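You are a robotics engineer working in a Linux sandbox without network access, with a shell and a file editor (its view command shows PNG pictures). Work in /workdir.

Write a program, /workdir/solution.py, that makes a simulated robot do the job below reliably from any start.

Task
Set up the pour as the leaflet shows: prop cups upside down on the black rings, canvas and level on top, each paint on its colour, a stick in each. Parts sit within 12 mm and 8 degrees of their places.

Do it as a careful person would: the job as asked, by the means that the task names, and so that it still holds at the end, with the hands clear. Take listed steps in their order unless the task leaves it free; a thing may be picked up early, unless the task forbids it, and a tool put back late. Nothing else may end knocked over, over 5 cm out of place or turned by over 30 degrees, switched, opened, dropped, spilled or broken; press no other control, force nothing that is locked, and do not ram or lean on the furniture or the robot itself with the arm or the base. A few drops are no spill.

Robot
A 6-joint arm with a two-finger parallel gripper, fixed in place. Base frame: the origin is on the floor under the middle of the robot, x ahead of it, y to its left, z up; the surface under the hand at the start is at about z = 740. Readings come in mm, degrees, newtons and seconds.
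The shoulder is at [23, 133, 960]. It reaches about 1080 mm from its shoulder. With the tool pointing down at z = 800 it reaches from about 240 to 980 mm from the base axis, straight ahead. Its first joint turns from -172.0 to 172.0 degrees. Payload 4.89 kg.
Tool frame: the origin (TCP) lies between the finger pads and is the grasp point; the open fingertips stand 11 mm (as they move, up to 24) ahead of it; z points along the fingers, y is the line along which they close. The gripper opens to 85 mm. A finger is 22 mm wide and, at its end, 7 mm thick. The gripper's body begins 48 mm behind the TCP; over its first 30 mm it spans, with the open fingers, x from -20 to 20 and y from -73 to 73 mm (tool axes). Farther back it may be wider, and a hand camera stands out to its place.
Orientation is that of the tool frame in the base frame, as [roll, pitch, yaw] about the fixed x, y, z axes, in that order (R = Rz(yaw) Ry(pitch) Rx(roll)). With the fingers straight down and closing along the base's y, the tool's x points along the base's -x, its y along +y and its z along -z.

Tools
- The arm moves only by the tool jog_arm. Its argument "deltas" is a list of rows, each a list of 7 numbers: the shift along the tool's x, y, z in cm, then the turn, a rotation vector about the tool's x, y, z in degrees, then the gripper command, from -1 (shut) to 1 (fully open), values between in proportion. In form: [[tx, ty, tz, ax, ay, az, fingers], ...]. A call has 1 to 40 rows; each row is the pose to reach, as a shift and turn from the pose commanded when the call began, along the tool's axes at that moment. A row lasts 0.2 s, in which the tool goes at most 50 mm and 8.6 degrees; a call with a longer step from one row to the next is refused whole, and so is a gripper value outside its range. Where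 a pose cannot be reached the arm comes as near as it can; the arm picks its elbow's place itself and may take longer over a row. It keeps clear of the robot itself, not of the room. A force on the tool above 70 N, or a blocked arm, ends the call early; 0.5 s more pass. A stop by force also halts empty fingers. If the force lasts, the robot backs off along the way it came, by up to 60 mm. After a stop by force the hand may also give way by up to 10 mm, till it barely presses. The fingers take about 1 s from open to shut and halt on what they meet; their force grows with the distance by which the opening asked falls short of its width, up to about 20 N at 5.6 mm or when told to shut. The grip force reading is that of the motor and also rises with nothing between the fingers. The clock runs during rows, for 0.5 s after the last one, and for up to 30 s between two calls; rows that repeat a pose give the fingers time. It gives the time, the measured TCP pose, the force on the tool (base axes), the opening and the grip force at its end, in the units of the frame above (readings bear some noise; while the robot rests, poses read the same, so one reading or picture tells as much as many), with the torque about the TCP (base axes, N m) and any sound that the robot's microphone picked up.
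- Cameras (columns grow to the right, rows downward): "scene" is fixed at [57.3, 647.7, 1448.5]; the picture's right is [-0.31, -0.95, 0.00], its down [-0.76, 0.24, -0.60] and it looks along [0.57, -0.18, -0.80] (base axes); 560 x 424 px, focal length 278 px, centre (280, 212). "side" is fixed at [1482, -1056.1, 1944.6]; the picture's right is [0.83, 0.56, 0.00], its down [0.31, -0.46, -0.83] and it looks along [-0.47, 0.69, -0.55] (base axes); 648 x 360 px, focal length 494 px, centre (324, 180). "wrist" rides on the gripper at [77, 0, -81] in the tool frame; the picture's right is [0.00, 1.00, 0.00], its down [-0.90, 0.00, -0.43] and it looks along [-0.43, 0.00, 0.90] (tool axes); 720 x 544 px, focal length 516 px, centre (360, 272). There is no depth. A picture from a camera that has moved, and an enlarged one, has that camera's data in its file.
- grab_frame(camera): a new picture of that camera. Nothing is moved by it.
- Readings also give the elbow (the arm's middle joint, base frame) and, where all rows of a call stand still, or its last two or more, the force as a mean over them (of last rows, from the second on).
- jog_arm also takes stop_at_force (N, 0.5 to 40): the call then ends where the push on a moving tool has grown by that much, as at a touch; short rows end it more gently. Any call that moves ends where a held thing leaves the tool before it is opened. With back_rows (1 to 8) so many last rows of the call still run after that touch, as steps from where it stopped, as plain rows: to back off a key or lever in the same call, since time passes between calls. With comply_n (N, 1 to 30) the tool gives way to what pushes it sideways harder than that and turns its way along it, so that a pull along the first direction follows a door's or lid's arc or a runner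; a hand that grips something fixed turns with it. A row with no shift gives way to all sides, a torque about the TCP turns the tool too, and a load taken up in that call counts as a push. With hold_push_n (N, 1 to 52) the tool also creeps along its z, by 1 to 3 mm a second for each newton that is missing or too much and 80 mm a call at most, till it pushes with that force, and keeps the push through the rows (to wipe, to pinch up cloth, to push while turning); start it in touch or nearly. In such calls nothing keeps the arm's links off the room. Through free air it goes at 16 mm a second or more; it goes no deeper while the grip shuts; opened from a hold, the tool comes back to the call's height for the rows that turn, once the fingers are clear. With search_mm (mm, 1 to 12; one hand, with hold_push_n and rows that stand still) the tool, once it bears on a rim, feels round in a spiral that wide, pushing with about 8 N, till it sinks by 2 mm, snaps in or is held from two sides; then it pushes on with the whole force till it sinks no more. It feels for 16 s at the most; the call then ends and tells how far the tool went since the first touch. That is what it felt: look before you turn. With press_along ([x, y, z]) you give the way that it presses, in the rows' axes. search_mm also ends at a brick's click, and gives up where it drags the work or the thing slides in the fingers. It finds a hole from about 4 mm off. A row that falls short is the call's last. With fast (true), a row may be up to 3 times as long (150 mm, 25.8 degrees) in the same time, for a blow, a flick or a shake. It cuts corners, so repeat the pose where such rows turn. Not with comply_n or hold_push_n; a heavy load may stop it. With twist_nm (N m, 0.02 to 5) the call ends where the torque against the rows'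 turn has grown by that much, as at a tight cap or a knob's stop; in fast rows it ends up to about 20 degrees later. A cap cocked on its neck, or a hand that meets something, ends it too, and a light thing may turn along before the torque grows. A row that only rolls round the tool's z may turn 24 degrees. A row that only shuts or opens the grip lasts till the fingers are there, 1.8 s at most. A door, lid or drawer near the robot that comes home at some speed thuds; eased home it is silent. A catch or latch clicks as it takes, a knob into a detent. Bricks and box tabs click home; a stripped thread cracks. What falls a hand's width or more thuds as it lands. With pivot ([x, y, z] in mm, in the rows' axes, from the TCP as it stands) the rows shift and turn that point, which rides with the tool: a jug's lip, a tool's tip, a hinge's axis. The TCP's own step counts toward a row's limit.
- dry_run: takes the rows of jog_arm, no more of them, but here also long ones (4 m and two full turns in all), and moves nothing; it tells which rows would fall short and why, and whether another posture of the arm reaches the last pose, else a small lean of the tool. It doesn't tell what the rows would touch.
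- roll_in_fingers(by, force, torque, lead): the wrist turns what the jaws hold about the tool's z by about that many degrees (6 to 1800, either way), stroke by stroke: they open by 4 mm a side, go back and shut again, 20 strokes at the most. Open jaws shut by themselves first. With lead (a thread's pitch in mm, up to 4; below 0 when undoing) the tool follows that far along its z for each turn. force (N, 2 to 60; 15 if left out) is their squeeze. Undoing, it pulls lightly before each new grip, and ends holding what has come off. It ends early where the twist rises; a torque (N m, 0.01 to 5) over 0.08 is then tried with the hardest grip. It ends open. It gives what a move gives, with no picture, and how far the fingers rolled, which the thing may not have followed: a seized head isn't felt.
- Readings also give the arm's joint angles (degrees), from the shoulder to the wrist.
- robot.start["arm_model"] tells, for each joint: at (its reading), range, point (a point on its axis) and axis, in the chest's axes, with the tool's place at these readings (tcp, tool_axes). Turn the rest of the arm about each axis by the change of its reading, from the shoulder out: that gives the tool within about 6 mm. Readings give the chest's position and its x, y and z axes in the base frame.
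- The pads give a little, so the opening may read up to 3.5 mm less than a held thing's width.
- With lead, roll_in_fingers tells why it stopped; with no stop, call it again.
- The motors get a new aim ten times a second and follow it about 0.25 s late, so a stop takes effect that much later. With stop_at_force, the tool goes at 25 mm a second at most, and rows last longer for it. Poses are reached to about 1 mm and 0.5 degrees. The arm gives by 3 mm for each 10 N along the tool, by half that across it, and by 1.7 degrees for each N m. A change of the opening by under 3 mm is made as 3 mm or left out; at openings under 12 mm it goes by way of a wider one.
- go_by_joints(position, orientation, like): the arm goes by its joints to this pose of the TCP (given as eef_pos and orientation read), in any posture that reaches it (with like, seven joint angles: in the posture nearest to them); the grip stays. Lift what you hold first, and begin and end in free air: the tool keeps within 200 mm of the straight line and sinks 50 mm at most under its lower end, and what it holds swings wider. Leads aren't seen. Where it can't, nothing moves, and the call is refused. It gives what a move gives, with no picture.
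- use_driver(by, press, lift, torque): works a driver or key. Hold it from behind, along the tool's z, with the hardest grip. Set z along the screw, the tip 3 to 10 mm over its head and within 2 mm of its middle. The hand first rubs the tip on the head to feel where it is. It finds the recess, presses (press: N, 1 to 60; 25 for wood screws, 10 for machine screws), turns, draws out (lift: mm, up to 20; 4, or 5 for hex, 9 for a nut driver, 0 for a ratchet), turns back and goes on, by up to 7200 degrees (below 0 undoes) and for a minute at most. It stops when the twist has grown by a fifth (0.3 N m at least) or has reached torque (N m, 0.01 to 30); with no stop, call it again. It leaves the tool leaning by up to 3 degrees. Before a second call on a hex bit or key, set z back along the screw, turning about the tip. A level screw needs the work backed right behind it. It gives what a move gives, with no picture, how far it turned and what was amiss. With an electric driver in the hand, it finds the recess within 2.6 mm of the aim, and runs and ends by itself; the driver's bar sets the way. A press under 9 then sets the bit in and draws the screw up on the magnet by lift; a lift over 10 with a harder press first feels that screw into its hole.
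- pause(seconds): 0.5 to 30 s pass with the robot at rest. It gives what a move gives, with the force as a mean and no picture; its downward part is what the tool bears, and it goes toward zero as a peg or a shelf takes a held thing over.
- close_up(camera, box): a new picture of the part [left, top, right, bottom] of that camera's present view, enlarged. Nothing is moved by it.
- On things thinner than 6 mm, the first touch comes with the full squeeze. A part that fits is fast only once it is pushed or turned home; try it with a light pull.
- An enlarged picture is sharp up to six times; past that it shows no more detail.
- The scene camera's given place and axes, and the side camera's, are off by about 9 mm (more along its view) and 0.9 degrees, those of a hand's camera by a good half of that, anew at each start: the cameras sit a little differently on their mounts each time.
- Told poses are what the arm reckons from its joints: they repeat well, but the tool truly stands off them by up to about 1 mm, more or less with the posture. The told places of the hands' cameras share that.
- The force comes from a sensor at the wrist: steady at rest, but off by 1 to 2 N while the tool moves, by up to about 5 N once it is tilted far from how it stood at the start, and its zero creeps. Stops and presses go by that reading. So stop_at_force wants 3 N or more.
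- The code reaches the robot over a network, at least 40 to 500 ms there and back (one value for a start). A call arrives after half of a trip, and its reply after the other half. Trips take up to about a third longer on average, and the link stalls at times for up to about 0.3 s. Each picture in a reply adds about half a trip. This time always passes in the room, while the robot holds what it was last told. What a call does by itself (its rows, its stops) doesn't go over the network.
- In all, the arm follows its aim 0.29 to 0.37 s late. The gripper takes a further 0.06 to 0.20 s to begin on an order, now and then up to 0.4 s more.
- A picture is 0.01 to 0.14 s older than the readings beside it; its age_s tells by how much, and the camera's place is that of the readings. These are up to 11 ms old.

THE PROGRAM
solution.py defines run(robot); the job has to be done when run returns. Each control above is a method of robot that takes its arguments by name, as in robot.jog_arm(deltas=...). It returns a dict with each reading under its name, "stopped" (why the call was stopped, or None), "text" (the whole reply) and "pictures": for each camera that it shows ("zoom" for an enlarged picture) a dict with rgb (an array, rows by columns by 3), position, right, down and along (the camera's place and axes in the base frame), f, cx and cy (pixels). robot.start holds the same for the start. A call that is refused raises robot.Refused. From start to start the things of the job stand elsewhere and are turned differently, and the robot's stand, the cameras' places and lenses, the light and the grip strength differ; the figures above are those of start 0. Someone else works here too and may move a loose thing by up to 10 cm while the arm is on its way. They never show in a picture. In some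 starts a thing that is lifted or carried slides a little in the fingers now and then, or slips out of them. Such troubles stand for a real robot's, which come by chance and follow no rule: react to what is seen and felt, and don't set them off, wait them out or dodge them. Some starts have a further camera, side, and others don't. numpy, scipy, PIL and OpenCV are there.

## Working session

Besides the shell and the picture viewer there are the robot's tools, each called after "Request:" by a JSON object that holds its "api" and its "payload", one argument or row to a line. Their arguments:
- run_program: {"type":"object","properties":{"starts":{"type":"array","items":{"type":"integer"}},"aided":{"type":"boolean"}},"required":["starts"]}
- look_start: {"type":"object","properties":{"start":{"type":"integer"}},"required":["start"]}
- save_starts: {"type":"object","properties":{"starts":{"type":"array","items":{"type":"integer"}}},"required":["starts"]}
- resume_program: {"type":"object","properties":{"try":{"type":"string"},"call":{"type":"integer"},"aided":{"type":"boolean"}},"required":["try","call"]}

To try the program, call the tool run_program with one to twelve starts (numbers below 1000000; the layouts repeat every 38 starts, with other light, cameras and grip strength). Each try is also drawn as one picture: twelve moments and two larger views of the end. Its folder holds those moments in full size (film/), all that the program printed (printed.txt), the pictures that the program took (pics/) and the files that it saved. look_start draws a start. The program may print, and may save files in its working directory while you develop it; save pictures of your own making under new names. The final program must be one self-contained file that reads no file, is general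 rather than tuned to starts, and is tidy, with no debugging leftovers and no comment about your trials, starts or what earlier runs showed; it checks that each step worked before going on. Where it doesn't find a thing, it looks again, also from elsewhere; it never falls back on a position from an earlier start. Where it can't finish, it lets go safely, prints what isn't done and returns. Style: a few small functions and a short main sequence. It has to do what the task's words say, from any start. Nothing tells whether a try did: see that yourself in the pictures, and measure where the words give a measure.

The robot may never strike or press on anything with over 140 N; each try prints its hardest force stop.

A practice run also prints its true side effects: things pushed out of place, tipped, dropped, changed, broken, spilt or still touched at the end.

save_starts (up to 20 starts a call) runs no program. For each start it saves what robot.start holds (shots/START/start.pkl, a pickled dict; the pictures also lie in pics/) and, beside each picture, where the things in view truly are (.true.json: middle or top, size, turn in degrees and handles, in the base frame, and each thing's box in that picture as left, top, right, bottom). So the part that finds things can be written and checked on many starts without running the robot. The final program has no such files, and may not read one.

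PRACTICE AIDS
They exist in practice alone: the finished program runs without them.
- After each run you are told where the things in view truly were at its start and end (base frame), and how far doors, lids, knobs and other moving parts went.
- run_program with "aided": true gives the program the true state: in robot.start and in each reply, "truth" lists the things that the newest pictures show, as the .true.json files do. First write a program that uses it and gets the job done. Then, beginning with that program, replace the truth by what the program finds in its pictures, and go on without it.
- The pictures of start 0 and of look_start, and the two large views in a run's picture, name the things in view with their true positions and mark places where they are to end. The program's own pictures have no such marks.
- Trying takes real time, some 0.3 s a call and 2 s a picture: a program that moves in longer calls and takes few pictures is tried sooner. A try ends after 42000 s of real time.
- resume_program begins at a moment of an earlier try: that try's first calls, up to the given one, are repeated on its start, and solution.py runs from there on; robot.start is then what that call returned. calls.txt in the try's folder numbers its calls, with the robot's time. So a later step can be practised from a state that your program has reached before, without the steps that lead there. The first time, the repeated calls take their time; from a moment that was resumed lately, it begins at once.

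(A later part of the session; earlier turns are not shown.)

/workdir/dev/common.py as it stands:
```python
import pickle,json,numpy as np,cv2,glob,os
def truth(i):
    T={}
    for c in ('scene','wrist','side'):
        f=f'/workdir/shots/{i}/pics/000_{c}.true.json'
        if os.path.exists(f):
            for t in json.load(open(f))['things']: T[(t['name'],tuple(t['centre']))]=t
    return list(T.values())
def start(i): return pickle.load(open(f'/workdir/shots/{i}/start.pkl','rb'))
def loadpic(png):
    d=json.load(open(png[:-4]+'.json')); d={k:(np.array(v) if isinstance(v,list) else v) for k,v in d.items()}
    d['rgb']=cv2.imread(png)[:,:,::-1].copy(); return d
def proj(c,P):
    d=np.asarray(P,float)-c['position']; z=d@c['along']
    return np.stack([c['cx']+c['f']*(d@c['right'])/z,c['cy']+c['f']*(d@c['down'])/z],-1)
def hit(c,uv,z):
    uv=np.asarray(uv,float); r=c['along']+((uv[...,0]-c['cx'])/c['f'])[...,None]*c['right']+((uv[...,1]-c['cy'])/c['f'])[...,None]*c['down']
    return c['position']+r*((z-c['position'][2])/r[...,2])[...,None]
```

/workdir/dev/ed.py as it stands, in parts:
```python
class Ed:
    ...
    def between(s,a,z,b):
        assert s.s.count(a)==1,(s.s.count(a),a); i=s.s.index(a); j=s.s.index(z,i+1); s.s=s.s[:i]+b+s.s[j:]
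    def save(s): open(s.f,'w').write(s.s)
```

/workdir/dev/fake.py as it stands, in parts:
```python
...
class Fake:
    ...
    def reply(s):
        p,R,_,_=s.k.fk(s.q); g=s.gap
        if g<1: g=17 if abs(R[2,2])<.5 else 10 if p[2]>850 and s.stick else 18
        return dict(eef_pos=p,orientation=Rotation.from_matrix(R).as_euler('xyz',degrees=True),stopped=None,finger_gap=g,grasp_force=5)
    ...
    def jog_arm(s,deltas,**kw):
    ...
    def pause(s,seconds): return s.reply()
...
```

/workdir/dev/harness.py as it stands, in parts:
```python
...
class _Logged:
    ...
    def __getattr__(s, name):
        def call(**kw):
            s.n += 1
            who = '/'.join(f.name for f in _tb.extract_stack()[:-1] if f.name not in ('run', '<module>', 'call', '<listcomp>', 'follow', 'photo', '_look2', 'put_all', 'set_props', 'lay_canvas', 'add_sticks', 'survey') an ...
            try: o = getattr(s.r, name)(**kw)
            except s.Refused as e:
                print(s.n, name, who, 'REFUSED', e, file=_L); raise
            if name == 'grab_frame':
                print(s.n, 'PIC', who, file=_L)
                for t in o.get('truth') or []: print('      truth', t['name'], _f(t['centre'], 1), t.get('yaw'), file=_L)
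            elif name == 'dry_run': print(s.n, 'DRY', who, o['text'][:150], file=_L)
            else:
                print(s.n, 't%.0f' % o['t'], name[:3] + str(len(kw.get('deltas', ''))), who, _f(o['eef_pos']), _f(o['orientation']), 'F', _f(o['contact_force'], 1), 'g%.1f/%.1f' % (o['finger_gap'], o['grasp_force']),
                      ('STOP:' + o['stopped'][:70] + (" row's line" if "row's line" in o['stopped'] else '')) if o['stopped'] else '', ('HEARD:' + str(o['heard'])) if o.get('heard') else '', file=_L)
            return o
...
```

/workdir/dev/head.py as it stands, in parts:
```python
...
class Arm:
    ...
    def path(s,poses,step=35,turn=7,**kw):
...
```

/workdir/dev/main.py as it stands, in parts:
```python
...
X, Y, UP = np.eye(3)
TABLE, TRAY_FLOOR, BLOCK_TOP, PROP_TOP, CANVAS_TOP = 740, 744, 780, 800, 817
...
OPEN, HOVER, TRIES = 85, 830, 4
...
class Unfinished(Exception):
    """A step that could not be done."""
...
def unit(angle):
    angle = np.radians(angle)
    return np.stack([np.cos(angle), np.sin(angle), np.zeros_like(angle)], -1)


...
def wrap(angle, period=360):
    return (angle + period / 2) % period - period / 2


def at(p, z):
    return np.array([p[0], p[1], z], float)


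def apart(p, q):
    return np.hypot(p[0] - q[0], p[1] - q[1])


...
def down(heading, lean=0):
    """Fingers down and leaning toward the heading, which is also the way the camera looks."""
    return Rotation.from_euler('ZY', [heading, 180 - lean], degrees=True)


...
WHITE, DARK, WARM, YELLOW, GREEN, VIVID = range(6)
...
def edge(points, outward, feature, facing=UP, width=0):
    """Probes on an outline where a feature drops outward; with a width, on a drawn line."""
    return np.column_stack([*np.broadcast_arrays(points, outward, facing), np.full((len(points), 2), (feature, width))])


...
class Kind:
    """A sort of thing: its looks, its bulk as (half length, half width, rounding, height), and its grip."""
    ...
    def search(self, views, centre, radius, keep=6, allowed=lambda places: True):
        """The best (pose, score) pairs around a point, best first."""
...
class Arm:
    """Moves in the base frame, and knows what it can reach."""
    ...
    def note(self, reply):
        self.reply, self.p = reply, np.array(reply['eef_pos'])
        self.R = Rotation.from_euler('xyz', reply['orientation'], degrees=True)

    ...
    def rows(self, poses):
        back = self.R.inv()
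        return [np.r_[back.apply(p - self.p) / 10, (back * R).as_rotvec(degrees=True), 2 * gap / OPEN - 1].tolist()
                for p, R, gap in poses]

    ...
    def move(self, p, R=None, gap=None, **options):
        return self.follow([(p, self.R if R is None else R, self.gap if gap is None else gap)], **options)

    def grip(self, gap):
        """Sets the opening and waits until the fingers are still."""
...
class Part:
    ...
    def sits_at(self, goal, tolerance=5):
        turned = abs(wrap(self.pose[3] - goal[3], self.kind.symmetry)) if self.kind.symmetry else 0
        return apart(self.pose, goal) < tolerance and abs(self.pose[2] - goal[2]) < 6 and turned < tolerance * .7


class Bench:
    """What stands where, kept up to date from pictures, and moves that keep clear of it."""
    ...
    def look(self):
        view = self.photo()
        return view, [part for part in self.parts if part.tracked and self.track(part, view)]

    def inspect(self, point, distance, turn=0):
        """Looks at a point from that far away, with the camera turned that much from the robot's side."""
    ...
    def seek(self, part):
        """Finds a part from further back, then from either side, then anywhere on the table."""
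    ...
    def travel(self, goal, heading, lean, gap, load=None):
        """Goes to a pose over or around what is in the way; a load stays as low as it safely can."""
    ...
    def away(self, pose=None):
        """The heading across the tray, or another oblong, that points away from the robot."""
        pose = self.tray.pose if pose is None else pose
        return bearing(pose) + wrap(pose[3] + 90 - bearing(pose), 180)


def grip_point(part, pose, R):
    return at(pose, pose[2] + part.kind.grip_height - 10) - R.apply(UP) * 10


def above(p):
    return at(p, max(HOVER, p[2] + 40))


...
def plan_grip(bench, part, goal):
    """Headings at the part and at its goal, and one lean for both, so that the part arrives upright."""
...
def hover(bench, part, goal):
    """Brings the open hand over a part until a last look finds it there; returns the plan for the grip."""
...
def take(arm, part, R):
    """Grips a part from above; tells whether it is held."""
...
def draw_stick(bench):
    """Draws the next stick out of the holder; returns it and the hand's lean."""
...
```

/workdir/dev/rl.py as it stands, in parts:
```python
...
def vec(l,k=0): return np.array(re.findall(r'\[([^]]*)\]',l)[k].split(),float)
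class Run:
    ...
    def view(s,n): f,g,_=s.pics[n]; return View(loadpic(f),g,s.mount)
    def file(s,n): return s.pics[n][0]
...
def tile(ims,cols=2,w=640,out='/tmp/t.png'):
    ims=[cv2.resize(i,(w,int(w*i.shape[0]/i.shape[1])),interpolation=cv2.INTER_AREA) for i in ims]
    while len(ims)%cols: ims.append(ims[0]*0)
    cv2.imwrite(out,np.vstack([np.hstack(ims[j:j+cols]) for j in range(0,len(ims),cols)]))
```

```bash
cd /workdir; for f in runs/02[345]*/log.txt; do awk -v F=$f '/put\/take\/grip/ {match($0,/ g[0-9.]+\/[0-9.]+/); s=substr($0,RSTART+2,RLENGTH-2); split(s,a,"/"); if($3=="jog1"){if(bad)print F,line; line=$1" "$7" "$10":"; bad=0} line=line" "s; if(a[1]>38 && (a[2]>6||a[2]<.5))bad=1} END{if(bad)print F,line}' $f; done | sed 's/runs.//; s/.log.txt//' | cut -c1-200
```

```text
023_start101 69 779] -114]: 48.4/0.1 45.2/1.0 45.2/1.6 45.2/2.0
023_start101 88 779] -113]: 45.2/0.3 44.9/1.4 44.9/1.5
024_start102 51 780] -134]: 47.5/1.1 54.3/0.1 41.6/14.5 45.5/2.3 45.1/1.3 45.1/1.6
024_start102 90 779] -119]: 48.4/0.0 45.1/1.6 45.5/1.9 45.1/2.0
024_start104 69 779] -133]: 42.0/0.1 45.1/1.8 45.1/1.5 45.1/1.2
024_start104 89 778] -133]: 46.8/7.6 44.9/1.9 44.9/1.8 44.9/2.1
024_start105 51 778] -96]: 46.4/0.0 44.7/1.2 44.7/1.7 44.7/1.1
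024_start108 51 779] -120]: 42.3/14.3 45.2/1.9 45.6/2.2 45.2/1.8
024_start108 154 790] -135]: 48.8/1.5 50.0/6.7 50.0/2.7 50.0/3.5
024_start108 173 790] -151]: 52.0/7.6 46.4/15.5 49.6/5.8 49.6/3.1 49.6/2.6
024_start108 193 789] -165]: 52.0/0.0 48.8/4.1 48.8/2.9 48.8/3.4
024_start108 212 791] -166]: 47.9/12.9 48.8/6.1 52.0/7.1 56.8/0.4 48.8/14.2 49.1/4.1 49.6/3.1
024_start109 87 779] -119]: 40.0/10.7 45.5/1.1 45.2/1.0 45.2/1.3
024_start111 187 790] -179]: 51.7/9.3 49.9/2.8 49.9/3.5 49.9/3.2
024_start112 189 792] -175]: 46.8/19.9 50.4/1.3 48.5/2.7 48.5/3.4 48.5/3.6
025_start114 151 790] -158]: 49.8/2.0 58.1/0.6 43.7/14.9 48.6/2.4 48.6/2.6 48.6/2.4
025_start114 172 790] -173]: 49.8/2.3 58.1/0.0 48.3/3.1 48.3/2.9 48.3/3.3
025_start118 154 791] -167]: 48.3/9.9 50.4/7.7 46.4/0.2 49.3/6.6 49.6/3.6 49.6/3.0
025_start118 193 790] -166]: 51.2/6.5 49.3/3.2 49.3/3.3 49.3/3.9
025_start122 155 790] -154]: 48.6/0.1 49.0/0.9 48.6/2.2
025_start123 203 791] 171]: 47.3/16.5 48.0/8.1 49.7/4.8 48.5/3.0 48.5/3.4 48.5/2.6
025_start123 224 790] -174]: 50.4/5.6 58.1/0.1 44.9/15.9 46.8/18.1 48.5/4.6 49.2/2.2 49.2/2.2 49.2/2.4
025_start124 192 791] -168]: 49.6/2.8 43.5/18.7 48.9/1.7 48.9/1.7 48.9/1.2
```

```bash
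cd /workdir; sed -n '/^20[89] /,/^212 /p' runs/024_start108/log.txt | cut -c1-150; cat dev/main.py > solution.py; cat >> solution.py <<'E'

def run(robot):
    arm = Arm.__new__(Arm); arm.robot = robot; arm.gap = 68; arm.note(robot.start)
    p0, R = arm.p.copy(), arm.R
    out = open('log.txt', 'w', buffering=1)
    for z, ask in ((790, 48), (795, 48), (800, 48)):
      for style in ('one', 'steps4', 'slow'):
        res = []
        for k in range(14):
            p = at(p0, z) + R.apply(Y) * (k % 3 - 1) * 1.0
            arm.move(p, R, 68)
            gaps = {'one': [ask], 'steps4': [64, 60, 56, 52, ask], 'slow': list(np.linspace(60, ask, 9))}[style]
            arm.note(robot.jog_arm(deltas=arm.rows([(p, R, g) for g in gaps])))
            s = [(arm.reply['finger_gap'], arm.reply['grasp_force'])]
            for _ in range(2):
                arm.note(robot.pause(seconds=.5)); s.append((arm.reply['finger_gap'], arm.reply['grasp_force']))
            s = np.array(s)
            bad = s[:, 1].max() > 6 or np.ptp(s[:, 0]) > 2
            res.append('X' if bad else '%.0f' % s[-1, 1])
        print(z, style, ' '.join(res), 'gap %.1f' % s[-1, 0], file=out)
    arm.move(at(p0, 790), R, 68)
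E
```

```text
208 t460 jog2 put/hover/move [605 296 830] [180 0 -165] F [0.0 0.8 -0.5] g68.9/0.0  
209 PIC put/hover/look
    saw paint cup [606.1 294.3 740.0 0.0] d0.9 s0.63 
210 t462 jog2 put/take/move [607 294 830] [180 0 -165] F [-0.5 1.0 -0.7] g68.9/0.0  
211 t464 jog6 put/take/move [606 294 790] [-180 0 -166] F [-0.2 0.6 0.1] g68.3/0.1  
212 t466 jog1 put/take/grip [606 294 791] [-180 0 -166] F [-0.7 0.7 3.3] g47.9/12.9  
```

Request:
{"api": "resume_program", "payload": {
  "try": "024_start108",
  "call": 211
}}

```text
start 108: the program ran to its end; ended at 1256 s after 505 calls; force stops 0; side effects: none; picture: runs/026_start108/film.png
truly, at the start (base frame, mm): marked pouring tray middle [399.0, 459.0, 746.0], turned -45.0 degrees; empty prop cup middle [263.0, 755.0, 768.0], turned -51.0 degrees; empty prop cup middle [158.0, 808.0, 768.0], turned -44.0 degrees; empty prop cup middle [399.0, 744.0, 768.0], turned -22.0 degrees; empty prop cup middle [348.0, 846.0, 768.0], turned -55.0 degrees; oblong blank canvas middle [119.0, 658.0, 788.0], turned -52.0 degrees; pocket level middle [538.0, 627.0, 754.0], turned -165.0 degrees; pink banded cup middle [835.0, 272.0, 768.0], turned 170.0 degrees; short stir stick middle [665.0, 234.0, 803.0], turned -48.0 degrees; blue banded cup middle [606.0, 294.0, 768.0], turned -124.0 degrees; short stir stick middle [692.0, 205.0, 803.0], turned -48.0 degrees; purple banded cup middle [667.0, 517.0, 768.0], turned -76.0 degrees; short stir stick middle [716.0, 177.0, 803.0], turned 132.0 degrees; teal banded cup middle [787.0, 393.0, 768.0], turned -93.0 degrees; short stir stick middle [743.0, 148.0, 803.0], turned 132.0 degrees; canvas rest block middle [119.0, 658.0, 760.0], turned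 -52.0 degrees
truly, at the end (base frame, mm): marked pouring tray middle [399.0, 459.0, 746.0], turned -45.0 degrees; empty prop cup middle [240.0, 538.0, 772.0], turned -50.0 degrees; empty prop cup middle [321.0, 619.0, 772.0], turned -43.0 degrees; empty prop cup middle [356.0, 421.0, 772.0], turned -21.0 degrees; empty prop cup middle [437.0, 501.0, 772.0], turned -55.0 degrees; oblong blank canvas middle [344.0, 522.0, 809.0], turned -45.0 degrees; pocket level middle [339.0, 522.0, 831.0], turned -45.0 degrees; pink banded cup middle [496.0, 436.0, 772.0], turned -176.0 degrees; blue banded cup middle [598.0, 292.0, 768.0], turned -114.0 degrees; short stir stick middle [692.0, 205.0, 803.0], turned -48.0 degrees; purple banded cup middle [421.0, 362.0, 772.0], turned -77.0 degrees; short stir stick middle [716.0, 177.0, 803.0], turned 132.0 degrees; teal banded cup middle [477.0, 305.0, 772.0], turned -124.0 degrees; short stir stick middle [743.0, 148.0, 803.0], turned 132.0 degrees; stick holder middle [704.0, 191.0, 758.0], turned -48.0 degrees
```

```bash
cd /workdir; cat runs/026*/log.txt
```

```text
790 one X X X X 4 X X 3 X X X X X X gap 48.8
790 steps4 X X X X X X X 3 X X X X X X gap 49.6
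790 slow 3 3 2 4 3 X 2 3 2 X X 3 2 X gap 49.1
795 one X 2 3 X 4 3 X X 3 X 3 3 3 X gap 50.8
795 steps4 X X X X 3 X X X X 3 X X X X gap 49.1
795 slow 3 X 2 X X 3 3 X X X X X 2 3 gap 49.1
800 one 3 4 3 X X 3 X 3 X X 3 X 3 3 gap 49.1
800 steps4 X 2 X X X X X X X X X X X 3 gap 49.1
800 slow 3 X X X X 3 X 3 2 X 6 X X X gap 49.1
```

```bash
cd /workdir; cat dev/main.py > solution.py; cat >> solution.py <<'E'

def run(robot):
    arm = Arm.__new__(Arm); arm.robot = robot; arm.gap = 68; arm.note(robot.start)
    p0, R = arm.p.copy(), arm.R
    out = open('log.txt', 'w', buffering=1)
    def close(p, gaps): arm.note(robot.jog_arm(deltas=arm.rows([(p, R, g) for g in gaps])))
    for z, ask in ((790, 48), (790, 49), (790, 47), (790, 46)):
      for style in ('from53', 'from56', 'slower', 'one'):
        res = []
        for k in range(10):
            p = at(p0, z)
            arm.move(p, R, 68)
            if style == 'from53': close(p, [53] * 4); close(p, [ask])
            if style == 'from56': close(p, [57] * 4); close(p, [ask + 3] * 4); close(p, [ask])
            if style == 'slower': close(p, np.linspace(60, ask, 25))
            if style == 'one': close(p, [ask])
            s = [(arm.reply['finger_gap'], arm.reply['grasp_force'])]
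            for _ in range(2):
                arm.note(robot.pause(seconds=.5)); s.append((arm.reply['finger_gap'], arm.reply['grasp_force']))
            s = np.array(s)
            bad = np.ptp(s[:, 1]) > 3 or np.ptp(s[:, 0]) > 2
            res.append('X' if bad else '%.0f' % s[-1, 1])
        print(z, ask, style, ' '.join(res), 'gap %.1f' % s[-1, 0], arm.reply.get('heard'), file=out)
    arm.move(at(p0, 790), R, 68)
E
```

```text
(no output)
```

Request:
{"api": "resume_program", "payload": {
  "try": "024_start108",
  "call": 211
}}

```text
start 108: the program ran to its end; ended at 1712 s after 761 calls; force stops 0; side effects: none; picture: runs/027_start108/film.png
truly, at the start (base frame, mm): marked pouring tray middle [399.0, 459.0, 746.0], turned -45.0 degrees; empty prop cup middle [263.0, 755.0, 768.0], turned -51.0 degrees; empty prop cup middle [158.0, 808.0, 768.0], turned -44.0 degrees; empty prop cup middle [399.0, 744.0, 768.0], turned -22.0 degrees; empty prop cup middle [348.0, 846.0, 768.0], turned -55.0 degrees; oblong blank canvas middle [119.0, 658.0, 788.0], turned -52.0 degrees; pocket level middle [538.0, 627.0, 754.0], turned -165.0 degrees; pink banded cup middle [835.0, 272.0, 768.0], turned 170.0 degrees; short stir stick middle [665.0, 234.0, 803.0], turned -48.0 degrees; blue banded cup middle [606.0, 294.0, 768.0], turned -124.0 degrees; short stir stick middle [692.0, 205.0, 803.0], turned -48.0 degrees; purple banded cup middle [667.0, 517.0, 768.0], turned -76.0 degrees; short stir stick middle [716.0, 177.0, 803.0], turned 132.0 degrees; teal banded cup middle [787.0, 393.0, 768.0], turned -93.0 degrees; short stir stick middle [743.0, 148.0, 803.0], turned 132.0 degrees; canvas rest block middle [119.0, 658.0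, 760.0], turned -52.0 degrees
truly, at the end (base frame, mm): marked pouring tray middle [399.0, 459.0, 746.0], turned -45.0 degrees; empty prop cup middle [321.0, 619.0, 772.0], turned -43.0 degrees; empty prop cup middle [356.0, 421.0, 772.0], turned -21.0 degrees; empty prop cup middle [437.0, 501.0, 772.0], turned -55.0 degrees; oblong blank canvas middle [344.0, 522.0, 809.0], turned -45.0 degrees; pocket level middle [339.0, 522.0, 831.0], turned -45.0 degrees; pink banded cup middle [496.0, 436.0, 772.0], turned -176.0 degrees; blue banded cup middle [593.0, 292.0, 768.0], turned -124.0 degrees; short stir stick middle [692.0, 205.0, 803.0], turned -48.0 degrees; purple banded cup middle [421.0, 362.0, 772.0], turned -77.0 degrees; short stir stick middle [716.0, 177.0, 803.0], turned 132.0 degrees; teal banded cup middle [477.0, 305.0, 772.0], turned -124.0 degrees; short stir stick middle [743.0, 148.0, 803.0], turned 132.0 degrees; stick holder middle [704.0, 191.0, 758.0], turned -48.0 degrees
```

```bash
cd /workdir; cat runs/027*/log.txt
```

```text
790 48 from53 X 3 X X X 3 X X 3 3 gap 49.6 None
790 48 from56 3 3 X 3 X X X 3 X X gap 48.8 None
790 48 slower 4 3 3 3 3 X 3 3 3 2 gap 48.8 None
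790 48 one 3 X 3 X X X X X 3 3 gap 49.1 None
790 49 from53 X X X X X X 3 X X 2 gap 50.0 None
790 49 from56 X X 2 2 X X 2 X 2 2 gap 50.0 None
790 49 slower 3 2 2 3 X X 2 2 X 2 gap 50.0 None
790 49 one 2 X 2 2 2 X X 3 X 4 gap 50.3 None
790 47 from53 X X X X X X X X X X gap 48.5 None
790 47 from56 X X X 4 4 4 4 X X X gap 48.8 None
790 47 slower 4 4 4 3 X 4 X 3 4 4 gap 48.5 None
790 47 one X X X X 3 X X 3 X X gap 48.8 None
790 46 from53 X X X X 4 4 X X 3 X gap 47.6 None
790 46 from56 4 X X 4 4 4 4 4 4 4 gap 47.9 None
790 46 slower 4 4 4 4 4 4 4 4 5 5 gap 47.9 None
790 46 one 4 4 5 5 4 4 4 5 4 X gap 54.7 None
```

```bash
cd /workdir; python - <<'E'
import sys; sys.path.insert(0,'dev'); from common import *
for t in truth(0):
    if 'stir' in t['name'] or 'level' in t['name']: print(t)
E
python - <<'E'
import sys; sys.path.insert(0,'/workdir/dev'); from ed import Ed
rep=Ed()
rep('''        """Sets the opening and waits until the fingers are still."""
        self.gap = gap
''','''        """Sets the opening, easing onto a soft thing, and waits until the fingers are still."""
        if 0 < gap < self.gap:
            self.robot.jog_arm(deltas=self.rows([(self.p, self.R, step) for step in np.linspace(gap + 12, gap, 25)]))
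        self.gap = gap
''')
rep('entry_gap=68, grip_gap=48)','entry_gap=68, grip_gap=47.5)')
rep.between('def hover(','def take(','''def hover(bench, part, goal):
    """Brings the open hand over a part until a last look finds all as planned; returns the plan for the grip."""
    for _ in range(TRIES):
        expected = {other: other.pose.copy() for other in bench.parts}
        first, last, lean = plan_grip(bench, part, goal)
        p = above(grip_point(part, part.pose, down(first, lean)))
        bench.travel(p, first, lean, max(part.kind.entry_gap, 60))
        bench.arm.move(p)
        seen = bench.look()[1]
        if part not in seen:
            bench.seek(part)
        elif all(other.sits_at(expected[other]) for other in seen):
            return first + (wrap(part.pose[3] - expected[part][3], 180) if part.kind.symmetry else 0), last, lean
    raise Unfinished(f'the {part.name} cannot be approached')


''')
rep.save()
E
cat > dev/inject.py <<'E'


# ---- drop injection
_rng = None
_travel = Bench.travel
_dropped = set()
def _travel2(b, goal, heading, lean, gap, load=None):
    global _rng
    arm = b.arm
    if _rng is None: _rng = np.random.default_rng(int(abs(arm.robot.start['eef_pos'][0]) * 10) + SEED)
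    key = (len(b.full_slots), 'stick') if load and 'stick' in load.name else load
    if not load or key in _dropped or _rng.random() > DROP.get(load.name, 0):
        return _travel(b, goal, heading, lean, gap, load)
    _dropped.add(key)
    raw = arm.robot.jog_arm
    def jog(deltas, **kw):
        del arm.robot.__dict__['jog_arm']
        k = int(_rng.integers(2, max(3, len(deltas) - 1))); rows = [list(r) for r in deltas[:k + 3]]
        for r in rows[k - 1:]: r[6] += .3 if gap else .65
        print('  DROP', load.name, k, len(deltas), file=_L)
        raw(deltas=rows)
        o = raw(deltas=[[0] * 6 + [deltas[0][6]]] * 3)
        o['stopped'] = 'the held thing left the tool'
        return o
    arm.robot.jog_arm = jog
    return _travel(b, goal, heading, lean, gap, load)
Bench.travel = _travel2
E
cat > /tmp/x.py <<'E'
SEED=0; DROP={'stick':1}
def add_sticks(bench, cups):
    arm=bench.arm
    for cup in cups:
        stick,lean=draw_stick(bench)
        bench.travel(at(cup.pose,927), bench.away(), lean, 0, stick)
        p=arm.p.copy(); arm.move(at(p,960),gap=OPEN)
        for d,t in ((330,0),(380,45),(380,-45)): bench.inspect(at(p,TABLE),d,t)
def set_props(bench):
    pass
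def lay_canvas(bench): pass
def slide_canvas(bench): pass
_pa=put_all
def put_all(bench,jobs,z=TRAY_FLOOR):
    if z==TRAY_FLOOR: _pa(bench,jobs,z)
E
cat dev/main.py dev/harness.py dev/inject.py /tmp/x.py > solution.py; sed -i "s/t.get('yaw'), file=_L)/t.get('yaw'), t.get('size'), file=_L)/" solution.py dev/harness.py
```

```text
{'name': 'pocket level', 'centre': [652.0, 511.0, 754.0], 'size': [100.0, 18.0, 28.0], 'yaw': 111.0, 'tilt': 0, 'foot_top_z': [740.0, 768.0], 'box': [364, 176, 372, 194]}
{'name': 'short stir stick', 'centre': [765.0, 282.0, 803.0], 'size': [114.0, 10.0, 2.0], 'yaw': -45.0, 'tilt': 90, 'foot_top_z': [746.0, 860.0]}
{'name': 'short stir stick', 'centre': [793.0, 253.0, 803.0], 'size': [114.0, 10.0, 2.0], 'yaw': -45.0, 'tilt': 90, 'foot_top_z': [746.0, 860.0]}
{'name': 'short stir stick', 'centre': [819.0, 227.0, 803.0], 'size': [114.0, 10.0, 2.0], 'yaw': 135.0, 'tilt': 90, 'foot_top_z': [746.0, 860.0]}
{'name': 'short stir stick', 'centre': [847.0, 199.0, 803.0], 'size': [114.0, 10.0, 2.0], 'yaw': 135.0, 'tilt': 90, 'foot_top_z': [746.0, 860.0]}
```

Request:
{"api": "run_program", "payload": {
  "starts": [125,126,127,128,129,130],
  "aided": true
}}

```text
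start 125: the program ran to its end; ended at 384 s after 170 calls; force stops 0; side effects: none; picture: runs/028_start125/film.png
truly, at the start (base frame, mm): marked pouring tray middle [496.0, 520.0, 746.0], turned -43.0 degrees; empty prop cup middle [373.0, 781.0, 768.0], turned -36.0 degrees; empty prop cup middle [282.0, 873.0, 768.0], turned -33.0 degrees; empty prop cup middle [536.0, 788.0, 768.0], turned -64.0 degrees; empty prop cup middle [430.0, 866.0, 768.0], turned -75.0 degrees; oblong blank canvas middle [242.0, 699.0, 788.0], turned -38.0 degrees; pocket level middle [619.0, 708.0, 754.0], turned -171.0 degrees; pink banded cup middle [958.0, 401.0, 768.0], turned -39.0 degrees; blue banded cup middle [859.0, 129.0, 768.0], turned 113.0 degrees; purple banded cup middle [701.0, 194.0, 768.0], turned 91.0 degrees; teal banded cup middle [765.0, 354.0, 768.0], turned 33.0 degrees
truly, at the end (base frame, mm): marked pouring tray middle [496.0, 520.0, 746.0], turned -43.0 degrees; empty prop cup middle [373.0, 781.0, 768.0], turned -36.0 degrees; empty prop cup middle [282.0, 873.0, 768.0], turned -33.0 degrees; empty prop cup middle [536.0, 788.0, 768.0], turned -64.0 degrees; empty prop cup middle [430.0, 866.0, 768.0], turned -75.0 degrees; oblong blank canvas middle [242.0, 699.0, 788.0], turned -38.0 degrees; pocket level middle [619.0, 708.0, 754.0], turned -171.0 degrees; pink banded cup middle [593.0, 499.0, 772.0], turned -23.0 degrees; short stir stick middle [589.0, 449.0, 745.0], turned -139.0 degrees; blue banded cup middle [651.0, 443.0, 772.0], turned 100.0 degrees; short stir stick middle [641.0, 330.0, 741.0], turned -143.0 degrees; purple banded cup middle [522.0, 422.0, 772.0], turned 105.0 degrees; short stir stick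 middle [707.0, 460.0, 751.0], turned 167.0 degrees; teal banded cup middle [581.0, 368.0, 772.0], turned 2.0 degrees; short stir stick middle [669.0, 502.0, 752.0], turned 102.0 degrees; stick holder middle [818.0, 472.0, 758.0], turned -32.0 degrees
The pour is set up.

start 126: the program ran to its end; ended at 402 s after 170 calls; force stops 0; side effects: none; picture: runs/028_start126/film.png
truly, at the start (base frame, mm): marked pouring tray middle [508.0, 417.0, 746.0], turned -42.0 degrees; empty prop cup middle [517.0, 700.0, 768.0], turned -35.0 degrees; empty prop cup middle [300.0, 778.0, 768.0], turned -61.0 degrees; empty prop cup middle [462.0, 792.0, 768.0], turned -13.0 degrees; empty prop cup middle [390.0, 733.0, 768.0], turned -23.0 degrees; oblong blank canvas middle [277.0, 571.0, 788.0], turned -47.0 degrees; pocket level middle [778.0, 454.0, 754.0], turned 11.0 degrees; pink banded cup middle [725.0, 135.0, 768.0], turned 1.0 degrees; short stir stick middle [814.0, 319.0, 803.0], turned -51.0 degrees; blue banded cup middle [759.0, 240.0, 768.0], turned 160.0 degrees; short stir stick middle [839.0, 288.0, 803.0], turned -51.0 degrees; purple banded cup middle [941.0, 319.0, 768.0], turned 109.0 degrees; short stir stick middle [862.0, 259.0, 803.0], turned 129.0 degrees; teal banded cup middle [823.0, 173.0, 768.0], turned -17.0 degrees; short stir stick middle [887.0, 228.0, 803.0], turned 129.0 degrees
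truly, at the end (base frame, mm): marked pouring tray middle [508.0, 417.0, 746.0], turned -42.0 degrees; empty prop cup middle [517.0, 700.0, 768.0], turned -35.0 degrees; empty prop cup middle [300.0, 778.0, 768.0], turned -61.0 degrees; empty prop cup middle [462.0, 792.0, 768.0], turned -13.0 degrees; empty prop cup middle [390.0, 733.0, 768.0], turned -23.0 degrees; oblong blank canvas middle [277.0, 571.0, 788.0], turned -47.0 degrees; pocket level middle [778.0, 454.0, 754.0], turned 11.0 degrees; pink banded cup middle [606.0, 399.0, 772.0], turned 32.0 degrees; short stir stick middle [689.0, 256.0, 741.0], turned -153.0 degrees; blue banded cup middle [664.0, 345.0, 772.0], turned 145.0 degrees; short stir stick middle [651.0, 292.0, 751.0], turned 156.0 degrees; purple banded cup middle [536.0, 322.0, 772.0], turned 140.0 degrees; short stir stick middle [862.0, 259.0, 803.0], turned 134.0 degrees; teal banded cup middle [595.0, 268.0, 772.0], turned -31.0 degrees; short stir stick middle [696.0, 390.0, 751.0], turned 93.0 degrees; stick holder middle [851.0, 273.0, 758.0], turned -51.0 degrees
The pour is set up.

start 127: the program ran to its end; ended at 488 s after 175 calls; force stops 0; side effects: none; picture: runs/028_start127/film.png
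truly, at the start (base frame, mm): marked pouring tray middle [477.0, 470.0, 746.0], turned 146.0 degrees; empty prop cup middle [263.0, 681.0, 768.0], turned -52.0 degrees; empty prop cup middle [181.0, 751.0, 768.0], turned -39.0 degrees; empty prop cup middle [353.0, 758.0, 768.0], turned -33.0 degrees; empty prop cup middle [252.0, 820.0, 768.0], turned -21.0 degrees; oblong blank canvas middle [98.0, 617.0, 788.0], turned -34.0 degrees; pocket level middle [815.0, 306.0, 754.0], turned -106.0 degrees; pink banded cup middle [490.0, 134.0, 768.0], turned 108.0 degrees; short stir stick middle [694.0, 282.0, 803.0], turned -45.0 degrees; blue banded cup middle [776.0, 50.0, 768.0], turned -100.0 degrees; short stir stick middle [722.0, 253.0, 803.0], turned -45.0 degrees; purple banded cup middle [592.0, 190.0, 768.0], turned -43.0 degrees; short stir stick middle [748.0, 227.0, 803.0], turned 135.0 degrees; teal banded cup middle [900.0, 271.0, 768.0], turned 149.0 degrees; short stir stick middle [777.0, 199.0, 803.0], turned 135.0 degrees; stick holder middle [735.0, 240.0, 758.0], turned -45.0 degrees
truly, at the end (base frame, mm): marked pouring tray middle [477.0, 470.0, 746.0], turned 146.0 degrees; empty prop cup middle [263.0, 681.0, 768.0], turned -52.0 degrees; empty prop cup middle [181.0, 751.0, 768.0], turned -39.0 degrees; empty prop cup middle [353.0, 758.0, 768.0], turned -33.0 degrees; empty prop cup middle [252.0, 820.0, 768.0], turned -21.0 degrees; oblong blank canvas middle [98.0, 617.0, 788.0], turned -34.0 degrees; pocket level middle [815.0, 306.0, 754.0], turned -106.0 degrees; pink banded cup middle [378.0, 475.0, 772.0], turned 139.0 degrees; short stir stick middle [675.0, 306.0, 776.0], turned -44.0 degrees; blue banded cup middle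 [312.0, 518.0, 772.0], turned -100.0 degrees; short stir stick middle [726.0, 250.0, 803.0], turned -45.0 degrees; purple banded cup middle [436.0, 560.0, 772.0], turned -13.0 degrees; short stir stick middle [432.0, 477.0, 745.0], turned 125.0 degrees; teal banded cup middle [369.0, 605.0, 772.0], turned 141.0 degrees; short stir stick middle [403.0, 453.0, 801.0], turned 143.0 degrees; canvas rest block middle [98.0, 617.0, 760.0], turned -34.0 degrees
The pour is set up.

start 128: the program ran to its end; ended at 430 s after 171 calls; force stops 0; side effects: none; picture: runs/028_start128/film.png
truly, at the start (base frame, mm): marked pouring tray middle [432.0, 453.0, 746.0], turned 128.0 degrees; empty prop cup middle [303.0, 706.0, 768.0], turned -39.0 degrees; empty prop cup middle [241.0, 768.0, 768.0], turned -58.0 degrees; empty prop cup middle [445.0, 741.0, 768.0], turned -32.0 degrees; empty prop cup middle [348.0, 830.0, 768.0], turned -63.0 degrees; oblong blank canvas middle [188.0, 635.0, 788.0], turned -46.0 degrees; pocket level middle [784.0, 361.0, 754.0], turned -70.0 degrees; pink banded cup middle [680.0, 46.0, 768.0], turned -123.0 degrees; short stir stick middle [661.0, 297.0, 803.0], turned -47.0 degrees; blue banded cup middle [613.0, 219.0, 768.0], turned 20.0 degrees; short stir stick middle [688.0, 268.0, 803.0], turned -47.0 degrees; purple banded cup middle [763.0, 117.0, 768.0], turned 78.0 degrees; short stir stick middle [714.0, 241.0, 803.0], turned 133.0 degrees; teal banded cup middle [966.0, 267.0, 768.0], turned -33.0 degrees; short stir stick middle [741.0, 212.0, 803.0], turned 133.0 degrees; stick holder middle [701.0, 255.0, 758.0], turned -47.0 degrees
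truly, at the end (base frame, mm): marked pouring tray middle [432.0, 453.0, 746.0], turned 128.0 degrees; empty prop cup middle [303.0, 706.0, 768.0], turned -39.0 degrees; empty prop cup middle [241.0, 768.0, 768.0], turned -58.0 degrees; empty prop cup middle [445.0, 741.0, 768.0], turned -32.0 degrees; empty prop cup middle [348.0, 830.0, 768.0], turned -63.0 degrees; oblong blank canvas middle [188.0, 635.0, 788.0], turned -46.0 degrees; pocket level middle [784.0, 361.0, 754.0], turned -70.0 degrees; pink banded cup middle [338.0, 487.0, 772.0], turned -62.0 degrees; short stir stick middle [486.0, 484.0, 749.0], turned 132.0 degrees; blue banded cup middle [289.0, 551.0, 772.0], turned 127.0 degrees; short stir stick middle [527.0, 445.0, 749.0], turned 133.0 degrees; purple banded cup middle [419.0, 553.0, 772.0], turned 123.0 degrees; short stir stick middle [567.0, 329.0, 750.0], turned 146.0 degrees; teal banded cup middle [371.0, 615.0, 772.0], turned 57.0 degrees; short stir stick middle [347.0, 525.0, 749.0], turned 131.0 degrees; canvas rest block middle [188.0, 635.0, 760.0], turned -46.0 degrees
The pour is set up.

start 129: the program ran to its end; ended at 491 s after 170 calls; force stops 0; side effects: none; picture: runs/028_start129/film.png
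truly, at the start (base frame, mm): marked pouring tray middle [496.0, 410.0, 746.0], turned 122.0 degrees; empty prop cup middle [343.0, 663.0, 768.0], turned -53.0 degrees; empty prop cup middle [279.0, 729.0, 768.0], turned -40.0 degrees; empty prop cup middle [496.0, 764.0, 768.0], turned -8.0 degrees; empty prop cup middle [324.0, 833.0, 768.0], turned -62.0 degrees; oblong blank canvas middle [179.0, 611.0, 788.0], turned -61.0 degrees; pocket level middle [552.0, 659.0, 754.0], turned 128.0 degrees; pink banded cup middle [633.0, 94.0, 768.0], turned 62.0 degrees; blue banded cup middle [761.0, 129.0, 768.0], turned 131.0 degrees; short stir stick middle [790.0, 255.0, 803.0], turned -45.0 degrees; purple banded cup middle [883.0, 63.0, 768.0], turned 77.0 degrees; short stir stick middle [816.0, 229.0, 803.0], turned 135.0 degrees; teal banded cup middle [711.0, 196.0, 768.0], turned -140.0 degrees; short stir stick middle [844.0, 200.0, 803.0], turned 135.0 degrees; stick holder middle [803.0, 242.0, 758.0], turned -45.0 degrees
truly, at the end (base frame, mm): marked pouring tray middle [496.0, 410.0, 746.0], turned 122.0 degrees; empty prop cup middle [343.0, 663.0, 768.0], turned -53.0 degrees; empty prop cup middle [279.0, 729.0, 768.0], turned -40.0 degrees; empty prop cup middle [496.0, 764.0, 768.0], turned -8.0 degrees; empty prop cup middle [324.0, 833.0, 768.0], turned -62.0 degrees; oblong blank canvas middle [179.0, 611.0, 788.0], turned -61.0 degrees; pocket level middle [552.0, 659.0, 754.0], turned 128.0 degrees; pink banded cup middle [406.0, 456.0, 772.0], turned 108.0 degrees; short stir stick middle [552.0, 497.0, 745.0], turned 115.0 degrees; blue banded cup middle [364.0, 524.0, 772.0], turned -169.0 degrees; short stir stick middle [515.0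, 563.0, 746.0], turned 106.0 degrees; purple banded cup middle [495.0, 511.0, 772.0], turned 123.0 degrees; short stir stick middle [819.0, 226.0, 803.0], turned 133.0 degrees; teal banded cup middle [452.0, 578.0, 772.0], turned -65.0 degrees; short stir stick middle [717.0, 299.0, 745.0], turned 121.0 degrees; stick holder middle [807.0, 238.0, 758.0], turned -45.0 degrees
The pour is set up.

start 130: the program ran to its end; ended at 411 s after 171 calls; force stops 0; side effects: none; picture: runs/028_start130/film.png
truly, at the start (base frame, mm): marked pouring tray middle [362.0, 437.0, 746.0], turned -38.0 degrees; empty prop cup middle [239.0, 696.0, 768.0], turned -42.0 degrees; empty prop cup middle [160.0, 774.0, 768.0], turned -48.0 degrees; empty prop cup middle [303.0, 776.0, 768.0], turned -39.0 degrees; empty prop cup middle [217.0, 869.0, 768.0], turned -17.0 degrees; oblong blank canvas middle [52.0, 663.0, 788.0], turned -61.0 degrees; pocket level middle [727.0, 431.0, 754.0], turned 110.0 degrees; pink banded cup middle [862.0, 198.0, 768.0], turned -109.0 degrees; blue banded cup middle [705.0, 30.0, 768.0], turned -157.0 degrees; purple banded cup middle [561.0, 184.0, 768.0], turned -71.0 degrees; teal banded cup middle [666.0, 233.0, 768.0], turned -156.0 degrees
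truly, at the end (base frame, mm): marked pouring tray middle [362.0, 437.0, 746.0], turned -38.0 degrees; empty prop cup middle [239.0, 696.0, 768.0], turned -42.0 degrees; empty prop cup middle [160.0, 774.0, 768.0], turned -48.0 degrees; empty prop cup middle [303.0, 776.0, 768.0], turned -39.0 degrees; empty prop cup middle [217.0, 869.0, 768.0], turned -17.0 degrees; oblong blank canvas middle [52.0, 663.0, 788.0], turned -61.0 degrees; pocket level middle [727.0, 431.0, 754.0], turned 110.0 degrees; pink banded cup middle [461.0, 427.0, 772.0], turned -79.0 degrees; short stir stick middle [551.0, 299.0, 741.0], turned -147.0 degrees; blue banded cup middle [524.0, 378.0, 772.0], turned -157.0 degrees; short stir stick middle [430.0, 283.0, 793.0], turned -153.0 degrees; purple banded cup middle [397.0, 345.0, 772.0], turned -40.0 degrees; short stir stick middle [513.0, 444.0, 749.0], turned 141.0 degrees; teal banded cup middle [460.0, 295.0, 772.0], turned -173.0 degrees; short stir stick middle [506.0, 375.0, 795.0], turned 179.0 degrees; stick holder middle [707.0, 322.0, 758.0], turned -39.0 degrees
The pour is set up.
```

```bash
cd /workdir; cat > /tmp/p.py <<'E'
import sys; sys.path.insert(0,'/workdir/dev')
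from rl import *
ims=[]
for s in range(125,131):
    r=Run('028_start%d'%s); ims.append(cv2.imread(r.file(sorted(r.pics)[-2])))
tile(ims,3,520)
E
python /tmp/p.py; grep -c truth runs/028_start125/log.txt; ls runs/028_start125/pics | tail -3
```

```text
475
197_wrist.png
199_wrist.json
199_wrist.png
```

View /tmp/t.png

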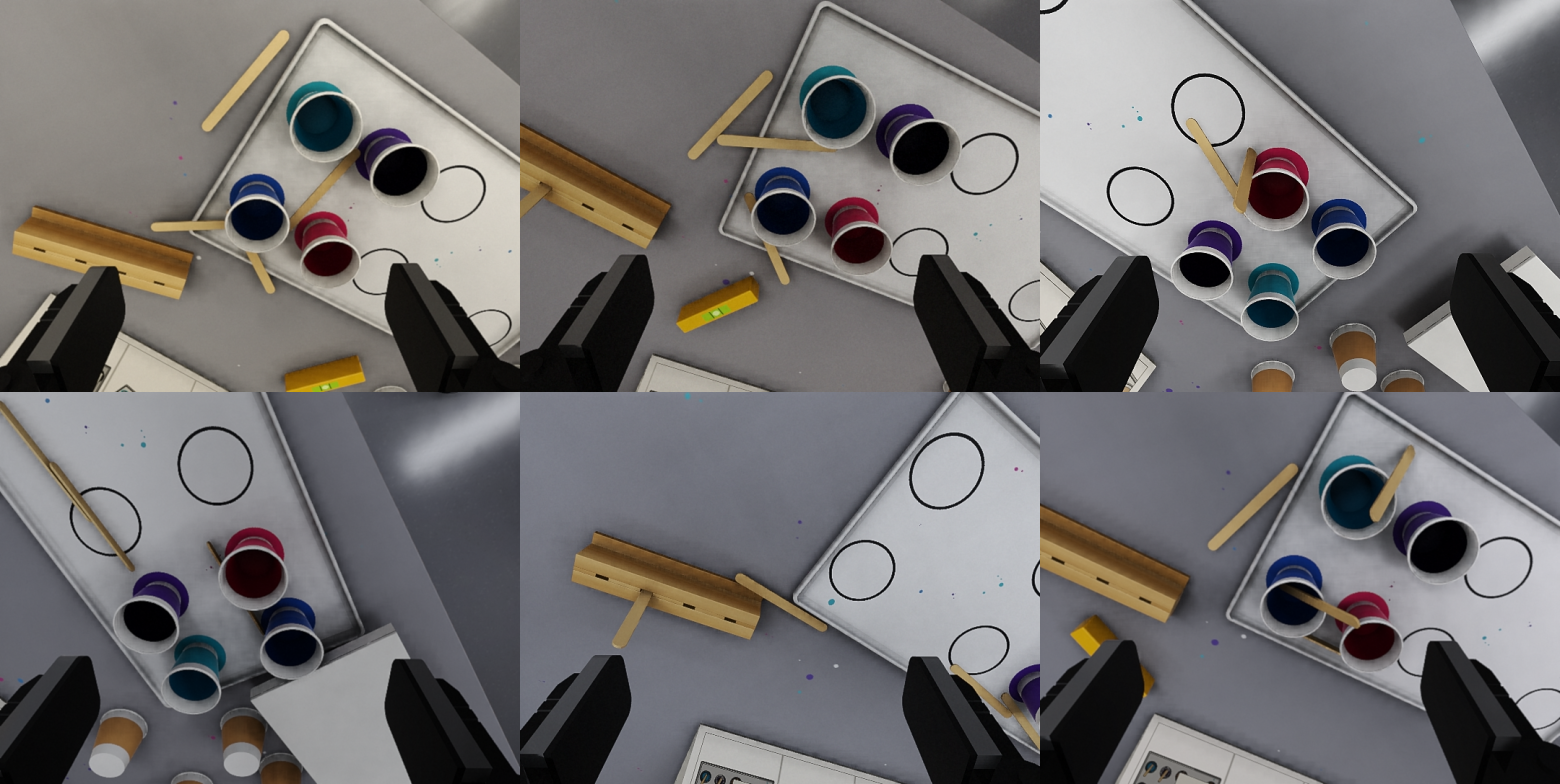

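```bash
cd /workdir; cat > /tmp/p.py <<'E'
import sys,time; sys.path.insert(0,'/workdir/dev')
from rl import *
def slant(pitch): return np.roll(unit(pitch),1)
def fallen_outline(axis):
    foot=UP-57*axis*Y
    line=foot+axis*np.linspace(6,108,9)[:,None]; across=X*np.linspace(-1,1,3)[:,None]
    return np.r_[edge(line,X,WARM,width=5),edge(line,-X,WARM,width=5),edge(foot+across,-axis,WARM),edge(foot+114*axis+across,axis,WARM)]
FALLEN={p:Kind(fallen_outline(slant(p)),symmetry=360,grid=6) for p in (0,6,13,21,30,38,46,54,62,70,80,90)}
for s in map(int,sys.argv[1:]):
    r=Run('028_start%d'%s); pics=sorted(r.pics)
    for i,l in enumerate(r.L):
        if 'DROP' not in l: continue
        n=int(r.L[i+2].split()[0]); p=vec(r.L[i+2]); ns=[k for k in pics if k>n][:3]; vs=[r.view(k) for k in ns]
        j=[q for q,x in enumerate(r.L) if x.startswith('%d PIC'%ns[0])][0]; j2=[q for q,x in enumerate(r.L) if x.startswith('%d PIC'%ns[2])][0]
        T={tuple(vec(x)):x.split(']')[1].split()[0] for x in r.L[j:j2+25] if 'truth short' in x}
        t=time.time(); z=742
        F=sorted([(sc,pitch,pose) for pitch,k in FALLEN.items() for pose,sc in k.search(vs,at(p,z),130,3)],key=lambda f:-f[0])
        out=[]; got=[]
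        for sc,pitch,pose in F:
            mid=at(pose,z+1+57*np.sin(np.radians(pitch)))
            if any(np.linalg.norm(mid-g)<25 for g in got) or sc<.22: continue
            got.append(mid); tt=min(T,key=lambda c:np.linalg.norm(c-mid))
            out.append('%.2f p%d z%d e%.0f/%.0f'%(sc,pitch,tt[2],np.linalg.norm(tt-mid),wrap(pose[3]+90-float(T[tt]),180)))
        print(s,n,'near',sorted((int(c[2]) for c in T if apart(c,p)<130)),'%.0fs'%(time.time()-t),' | '.join(out[:5]),flush=True)
E
(python /tmp/p.py 125 126 127 > /tmp/a.txt & python /tmp/p.py 128 129 130 > /tmp/b.txt; wait); cat /tmp/a.txt /tmp/b.txt
```

```text
125 107 near [745] 4s 0.61 p0 z745 e2/1 | 0.54 p0 z745 e32/1 | 0.39 p13 z745 e25/4 | 0.33 p54 z803 e104/44 | 0.29 p62 z745 e68/31
125 125 near [741, 745] 5s 0.70 p6 z745 e5/1 | 0.65 p0 z741 e2/-0 | 0.44 p13 z745 e27/-2 | 0.34 p62 z745 e53/-22 | 0.33 p70 z745 e54/23
125 143 near [751] 5s 0.56 p6 z751 e3/1 | 0.41 p6 z751 e29/3 | 0.32 p38 z751 e32/15 | 0.31 p38 z751 e41/-5 | 0.30 p30 z803 e54/-17
125 161 near [741, 745, 751, 752] 5s 0.67 p0 z745 e2/1 | 0.64 p0 z741 e2/-0 | 0.42 p30 z752 e31/-19 | 0.32 p62 z745 e57/-7 | 0.31 p62 z752 e46/-26
126 107 near [741] 5s 0.81 p0 z741 e2/0 | 0.48 p6 z803 e61/-4 | 0.37 p54 z803 e21/31 | 0.34 p62 z741 e61/17 | 0.33 p30 z803 e53/-17
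126 125 near [741, 751] 5s 0.77 p0 z741 e2/0 | 0.48 p6 z751 e18/3 | 0.36 p21 z751 e19/2 | 0.36 p38 z741 e40/-24 | 0.34 p46 z751 e52/5
126 143 near [803, 803] 5s 0.78 p0 z741 e2/0 | 0.46 p6 z803 e75/5 | 0.46 p6 z803 e60/10 | 0.41 p70 z803 e15/52 | 0.38 p70 z803 e15/63
126 161 near [741, 751, 751] 5s 0.73 p0 z741 e2/0 | 0.61 p13 z751 e5/-1 | 0.42 p38 z751 e30/-13 | 0.36 p38 z751 e33/-13 | 0.33 p30 z751 e31/-21
127 112 near [777] 5s 0.60 p38 z777 e2/1 | 0.47 p13 z777 e28/15 | 0.46 p0 z803 e65/-1 | 0.41 p54 z777 e28/48 | 0.34 p38 z803 e45/-7
127 130 near [776, 803, 803] 4s 0.63 p38 z776 e2/0 | 0.50 p38 z803 e90/70 | 0.46 p6 z803 e60/-4 | 0.45 p0 z803 e65/2 | 0.41 p13 z776 e23/7
127 148 near [745] 4s 0.59 p0 z745 e2/-1 | 0.40 p0 z745 e43/-1 | 0.40 p30 z745 e30/13 | 0.32 p30 z745 e45/-13
127 166 near [745, 801] 5s 0.58 p90 z801 e1/-90 | 0.44 p0 z745 e2/-0 | 0.36 p30 z745 e39/52 | 0.32 p46 z801 e32/24 | 0.29 p0 z745 e56/0
128 108 near [749] 4s 0.84 p0 z749 e6/-0 | 0.60 p30 z749 e25/-12 | 0.55 p54 z749 e50/-28 | 0.54 p62 z749 e49/39
128 126 near [749, 749] 5s 0.79 p6 z749 e1/3 | 0.76 p6 z749 e2/-2 | 0.60 p30 z749 e25/-10 | 0.56 p30 z749 e34/-12 | 0.44 p54 z749 e50/24
128 144 near [749, 750] 5s 0.77 p6 z750 e1/-0 | 0.76 p0 z749 e7/1 | 0.53 p38 z749 e37/28 | 0.50 p30 z749 e31/-19 | 0.48 p30 z750 e25/16
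128 162 near [749] 5s 0.53 p21 z749 e28/16 | 0.42 p54 z749 e49/47 | 0.38 p0 z749 e37/1 | 0.38 p38 z749 e62/34 | 0.31 p0 z749 e7/-1
129 107 near [745] 5s 0.65 p0 z745 e2/-0 | 0.49 p6 z745 e32/2 | 0.47 p46 z745 e51/35 | 0.35 p30 z745 e30/13 | 0.23 p70 z745 e86/-48
129 125 near [745, 746] 5s 0.61 p0 z745 e2/-0 | 0.47 p0 z746 e4/-2 | 0.47 p38 z745 e42/26 | 0.45 p13 z746 e86/14 | 0.45 p38 z746 e41/-28
129 143 near [803, 803] 5s 0.47 p6 z803 e76/31 | 0.44 p0 z803 e65/34 | 0.35 p70 z803 e16/86 | 0.34 p62 z803 e20/34 | 0.32 p21 z803 e66/24
129 161 near [745, 803] 5s 0.73 p6 z745 e5/-2 | 0.55 p30 z745 e30/-12 | 0.37 p54 z745 e57/-40 | 0.34 p70 z803 e17/53 | 0.33 p38 z745 e40/23
130 107 near [741] 5s 0.87 p0 z741 e2/1 | 0.43 p13 z803 e56/-7 | 0.40 p62 z803 e14/41 | 0.36 p38 z741 e43/22 | 0.34 p54 z741 e55/-20
130 125 near [741, 793] 5s 0.73 p62 z793 e2/-0 | 0.72 p0 z741 e2/0 | 0.33 p21 z793 e41/22 | 0.32 p30 z793 e31/-13 | 0.30 p30 z793 e53/-32
130 143 near [741, 749] 5s 0.78 p0 z741 e2/1 | 0.46 p6 z749 e4/-1 | 0.44 p30 z749 e30/10 | 0.38 p21 z749 e26/-8 | 0.35 p54 z749 e47/-43
130 161 near [741, 749, 795] 5s 0.80 p0 z741 e2/1 | 0.62 p54 z793 e4/-0 | 0.55 p54 z795 e7/-1 | 0.50 p0 z741 e27/1 | 0.34 p21 z795 e41/-49
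```

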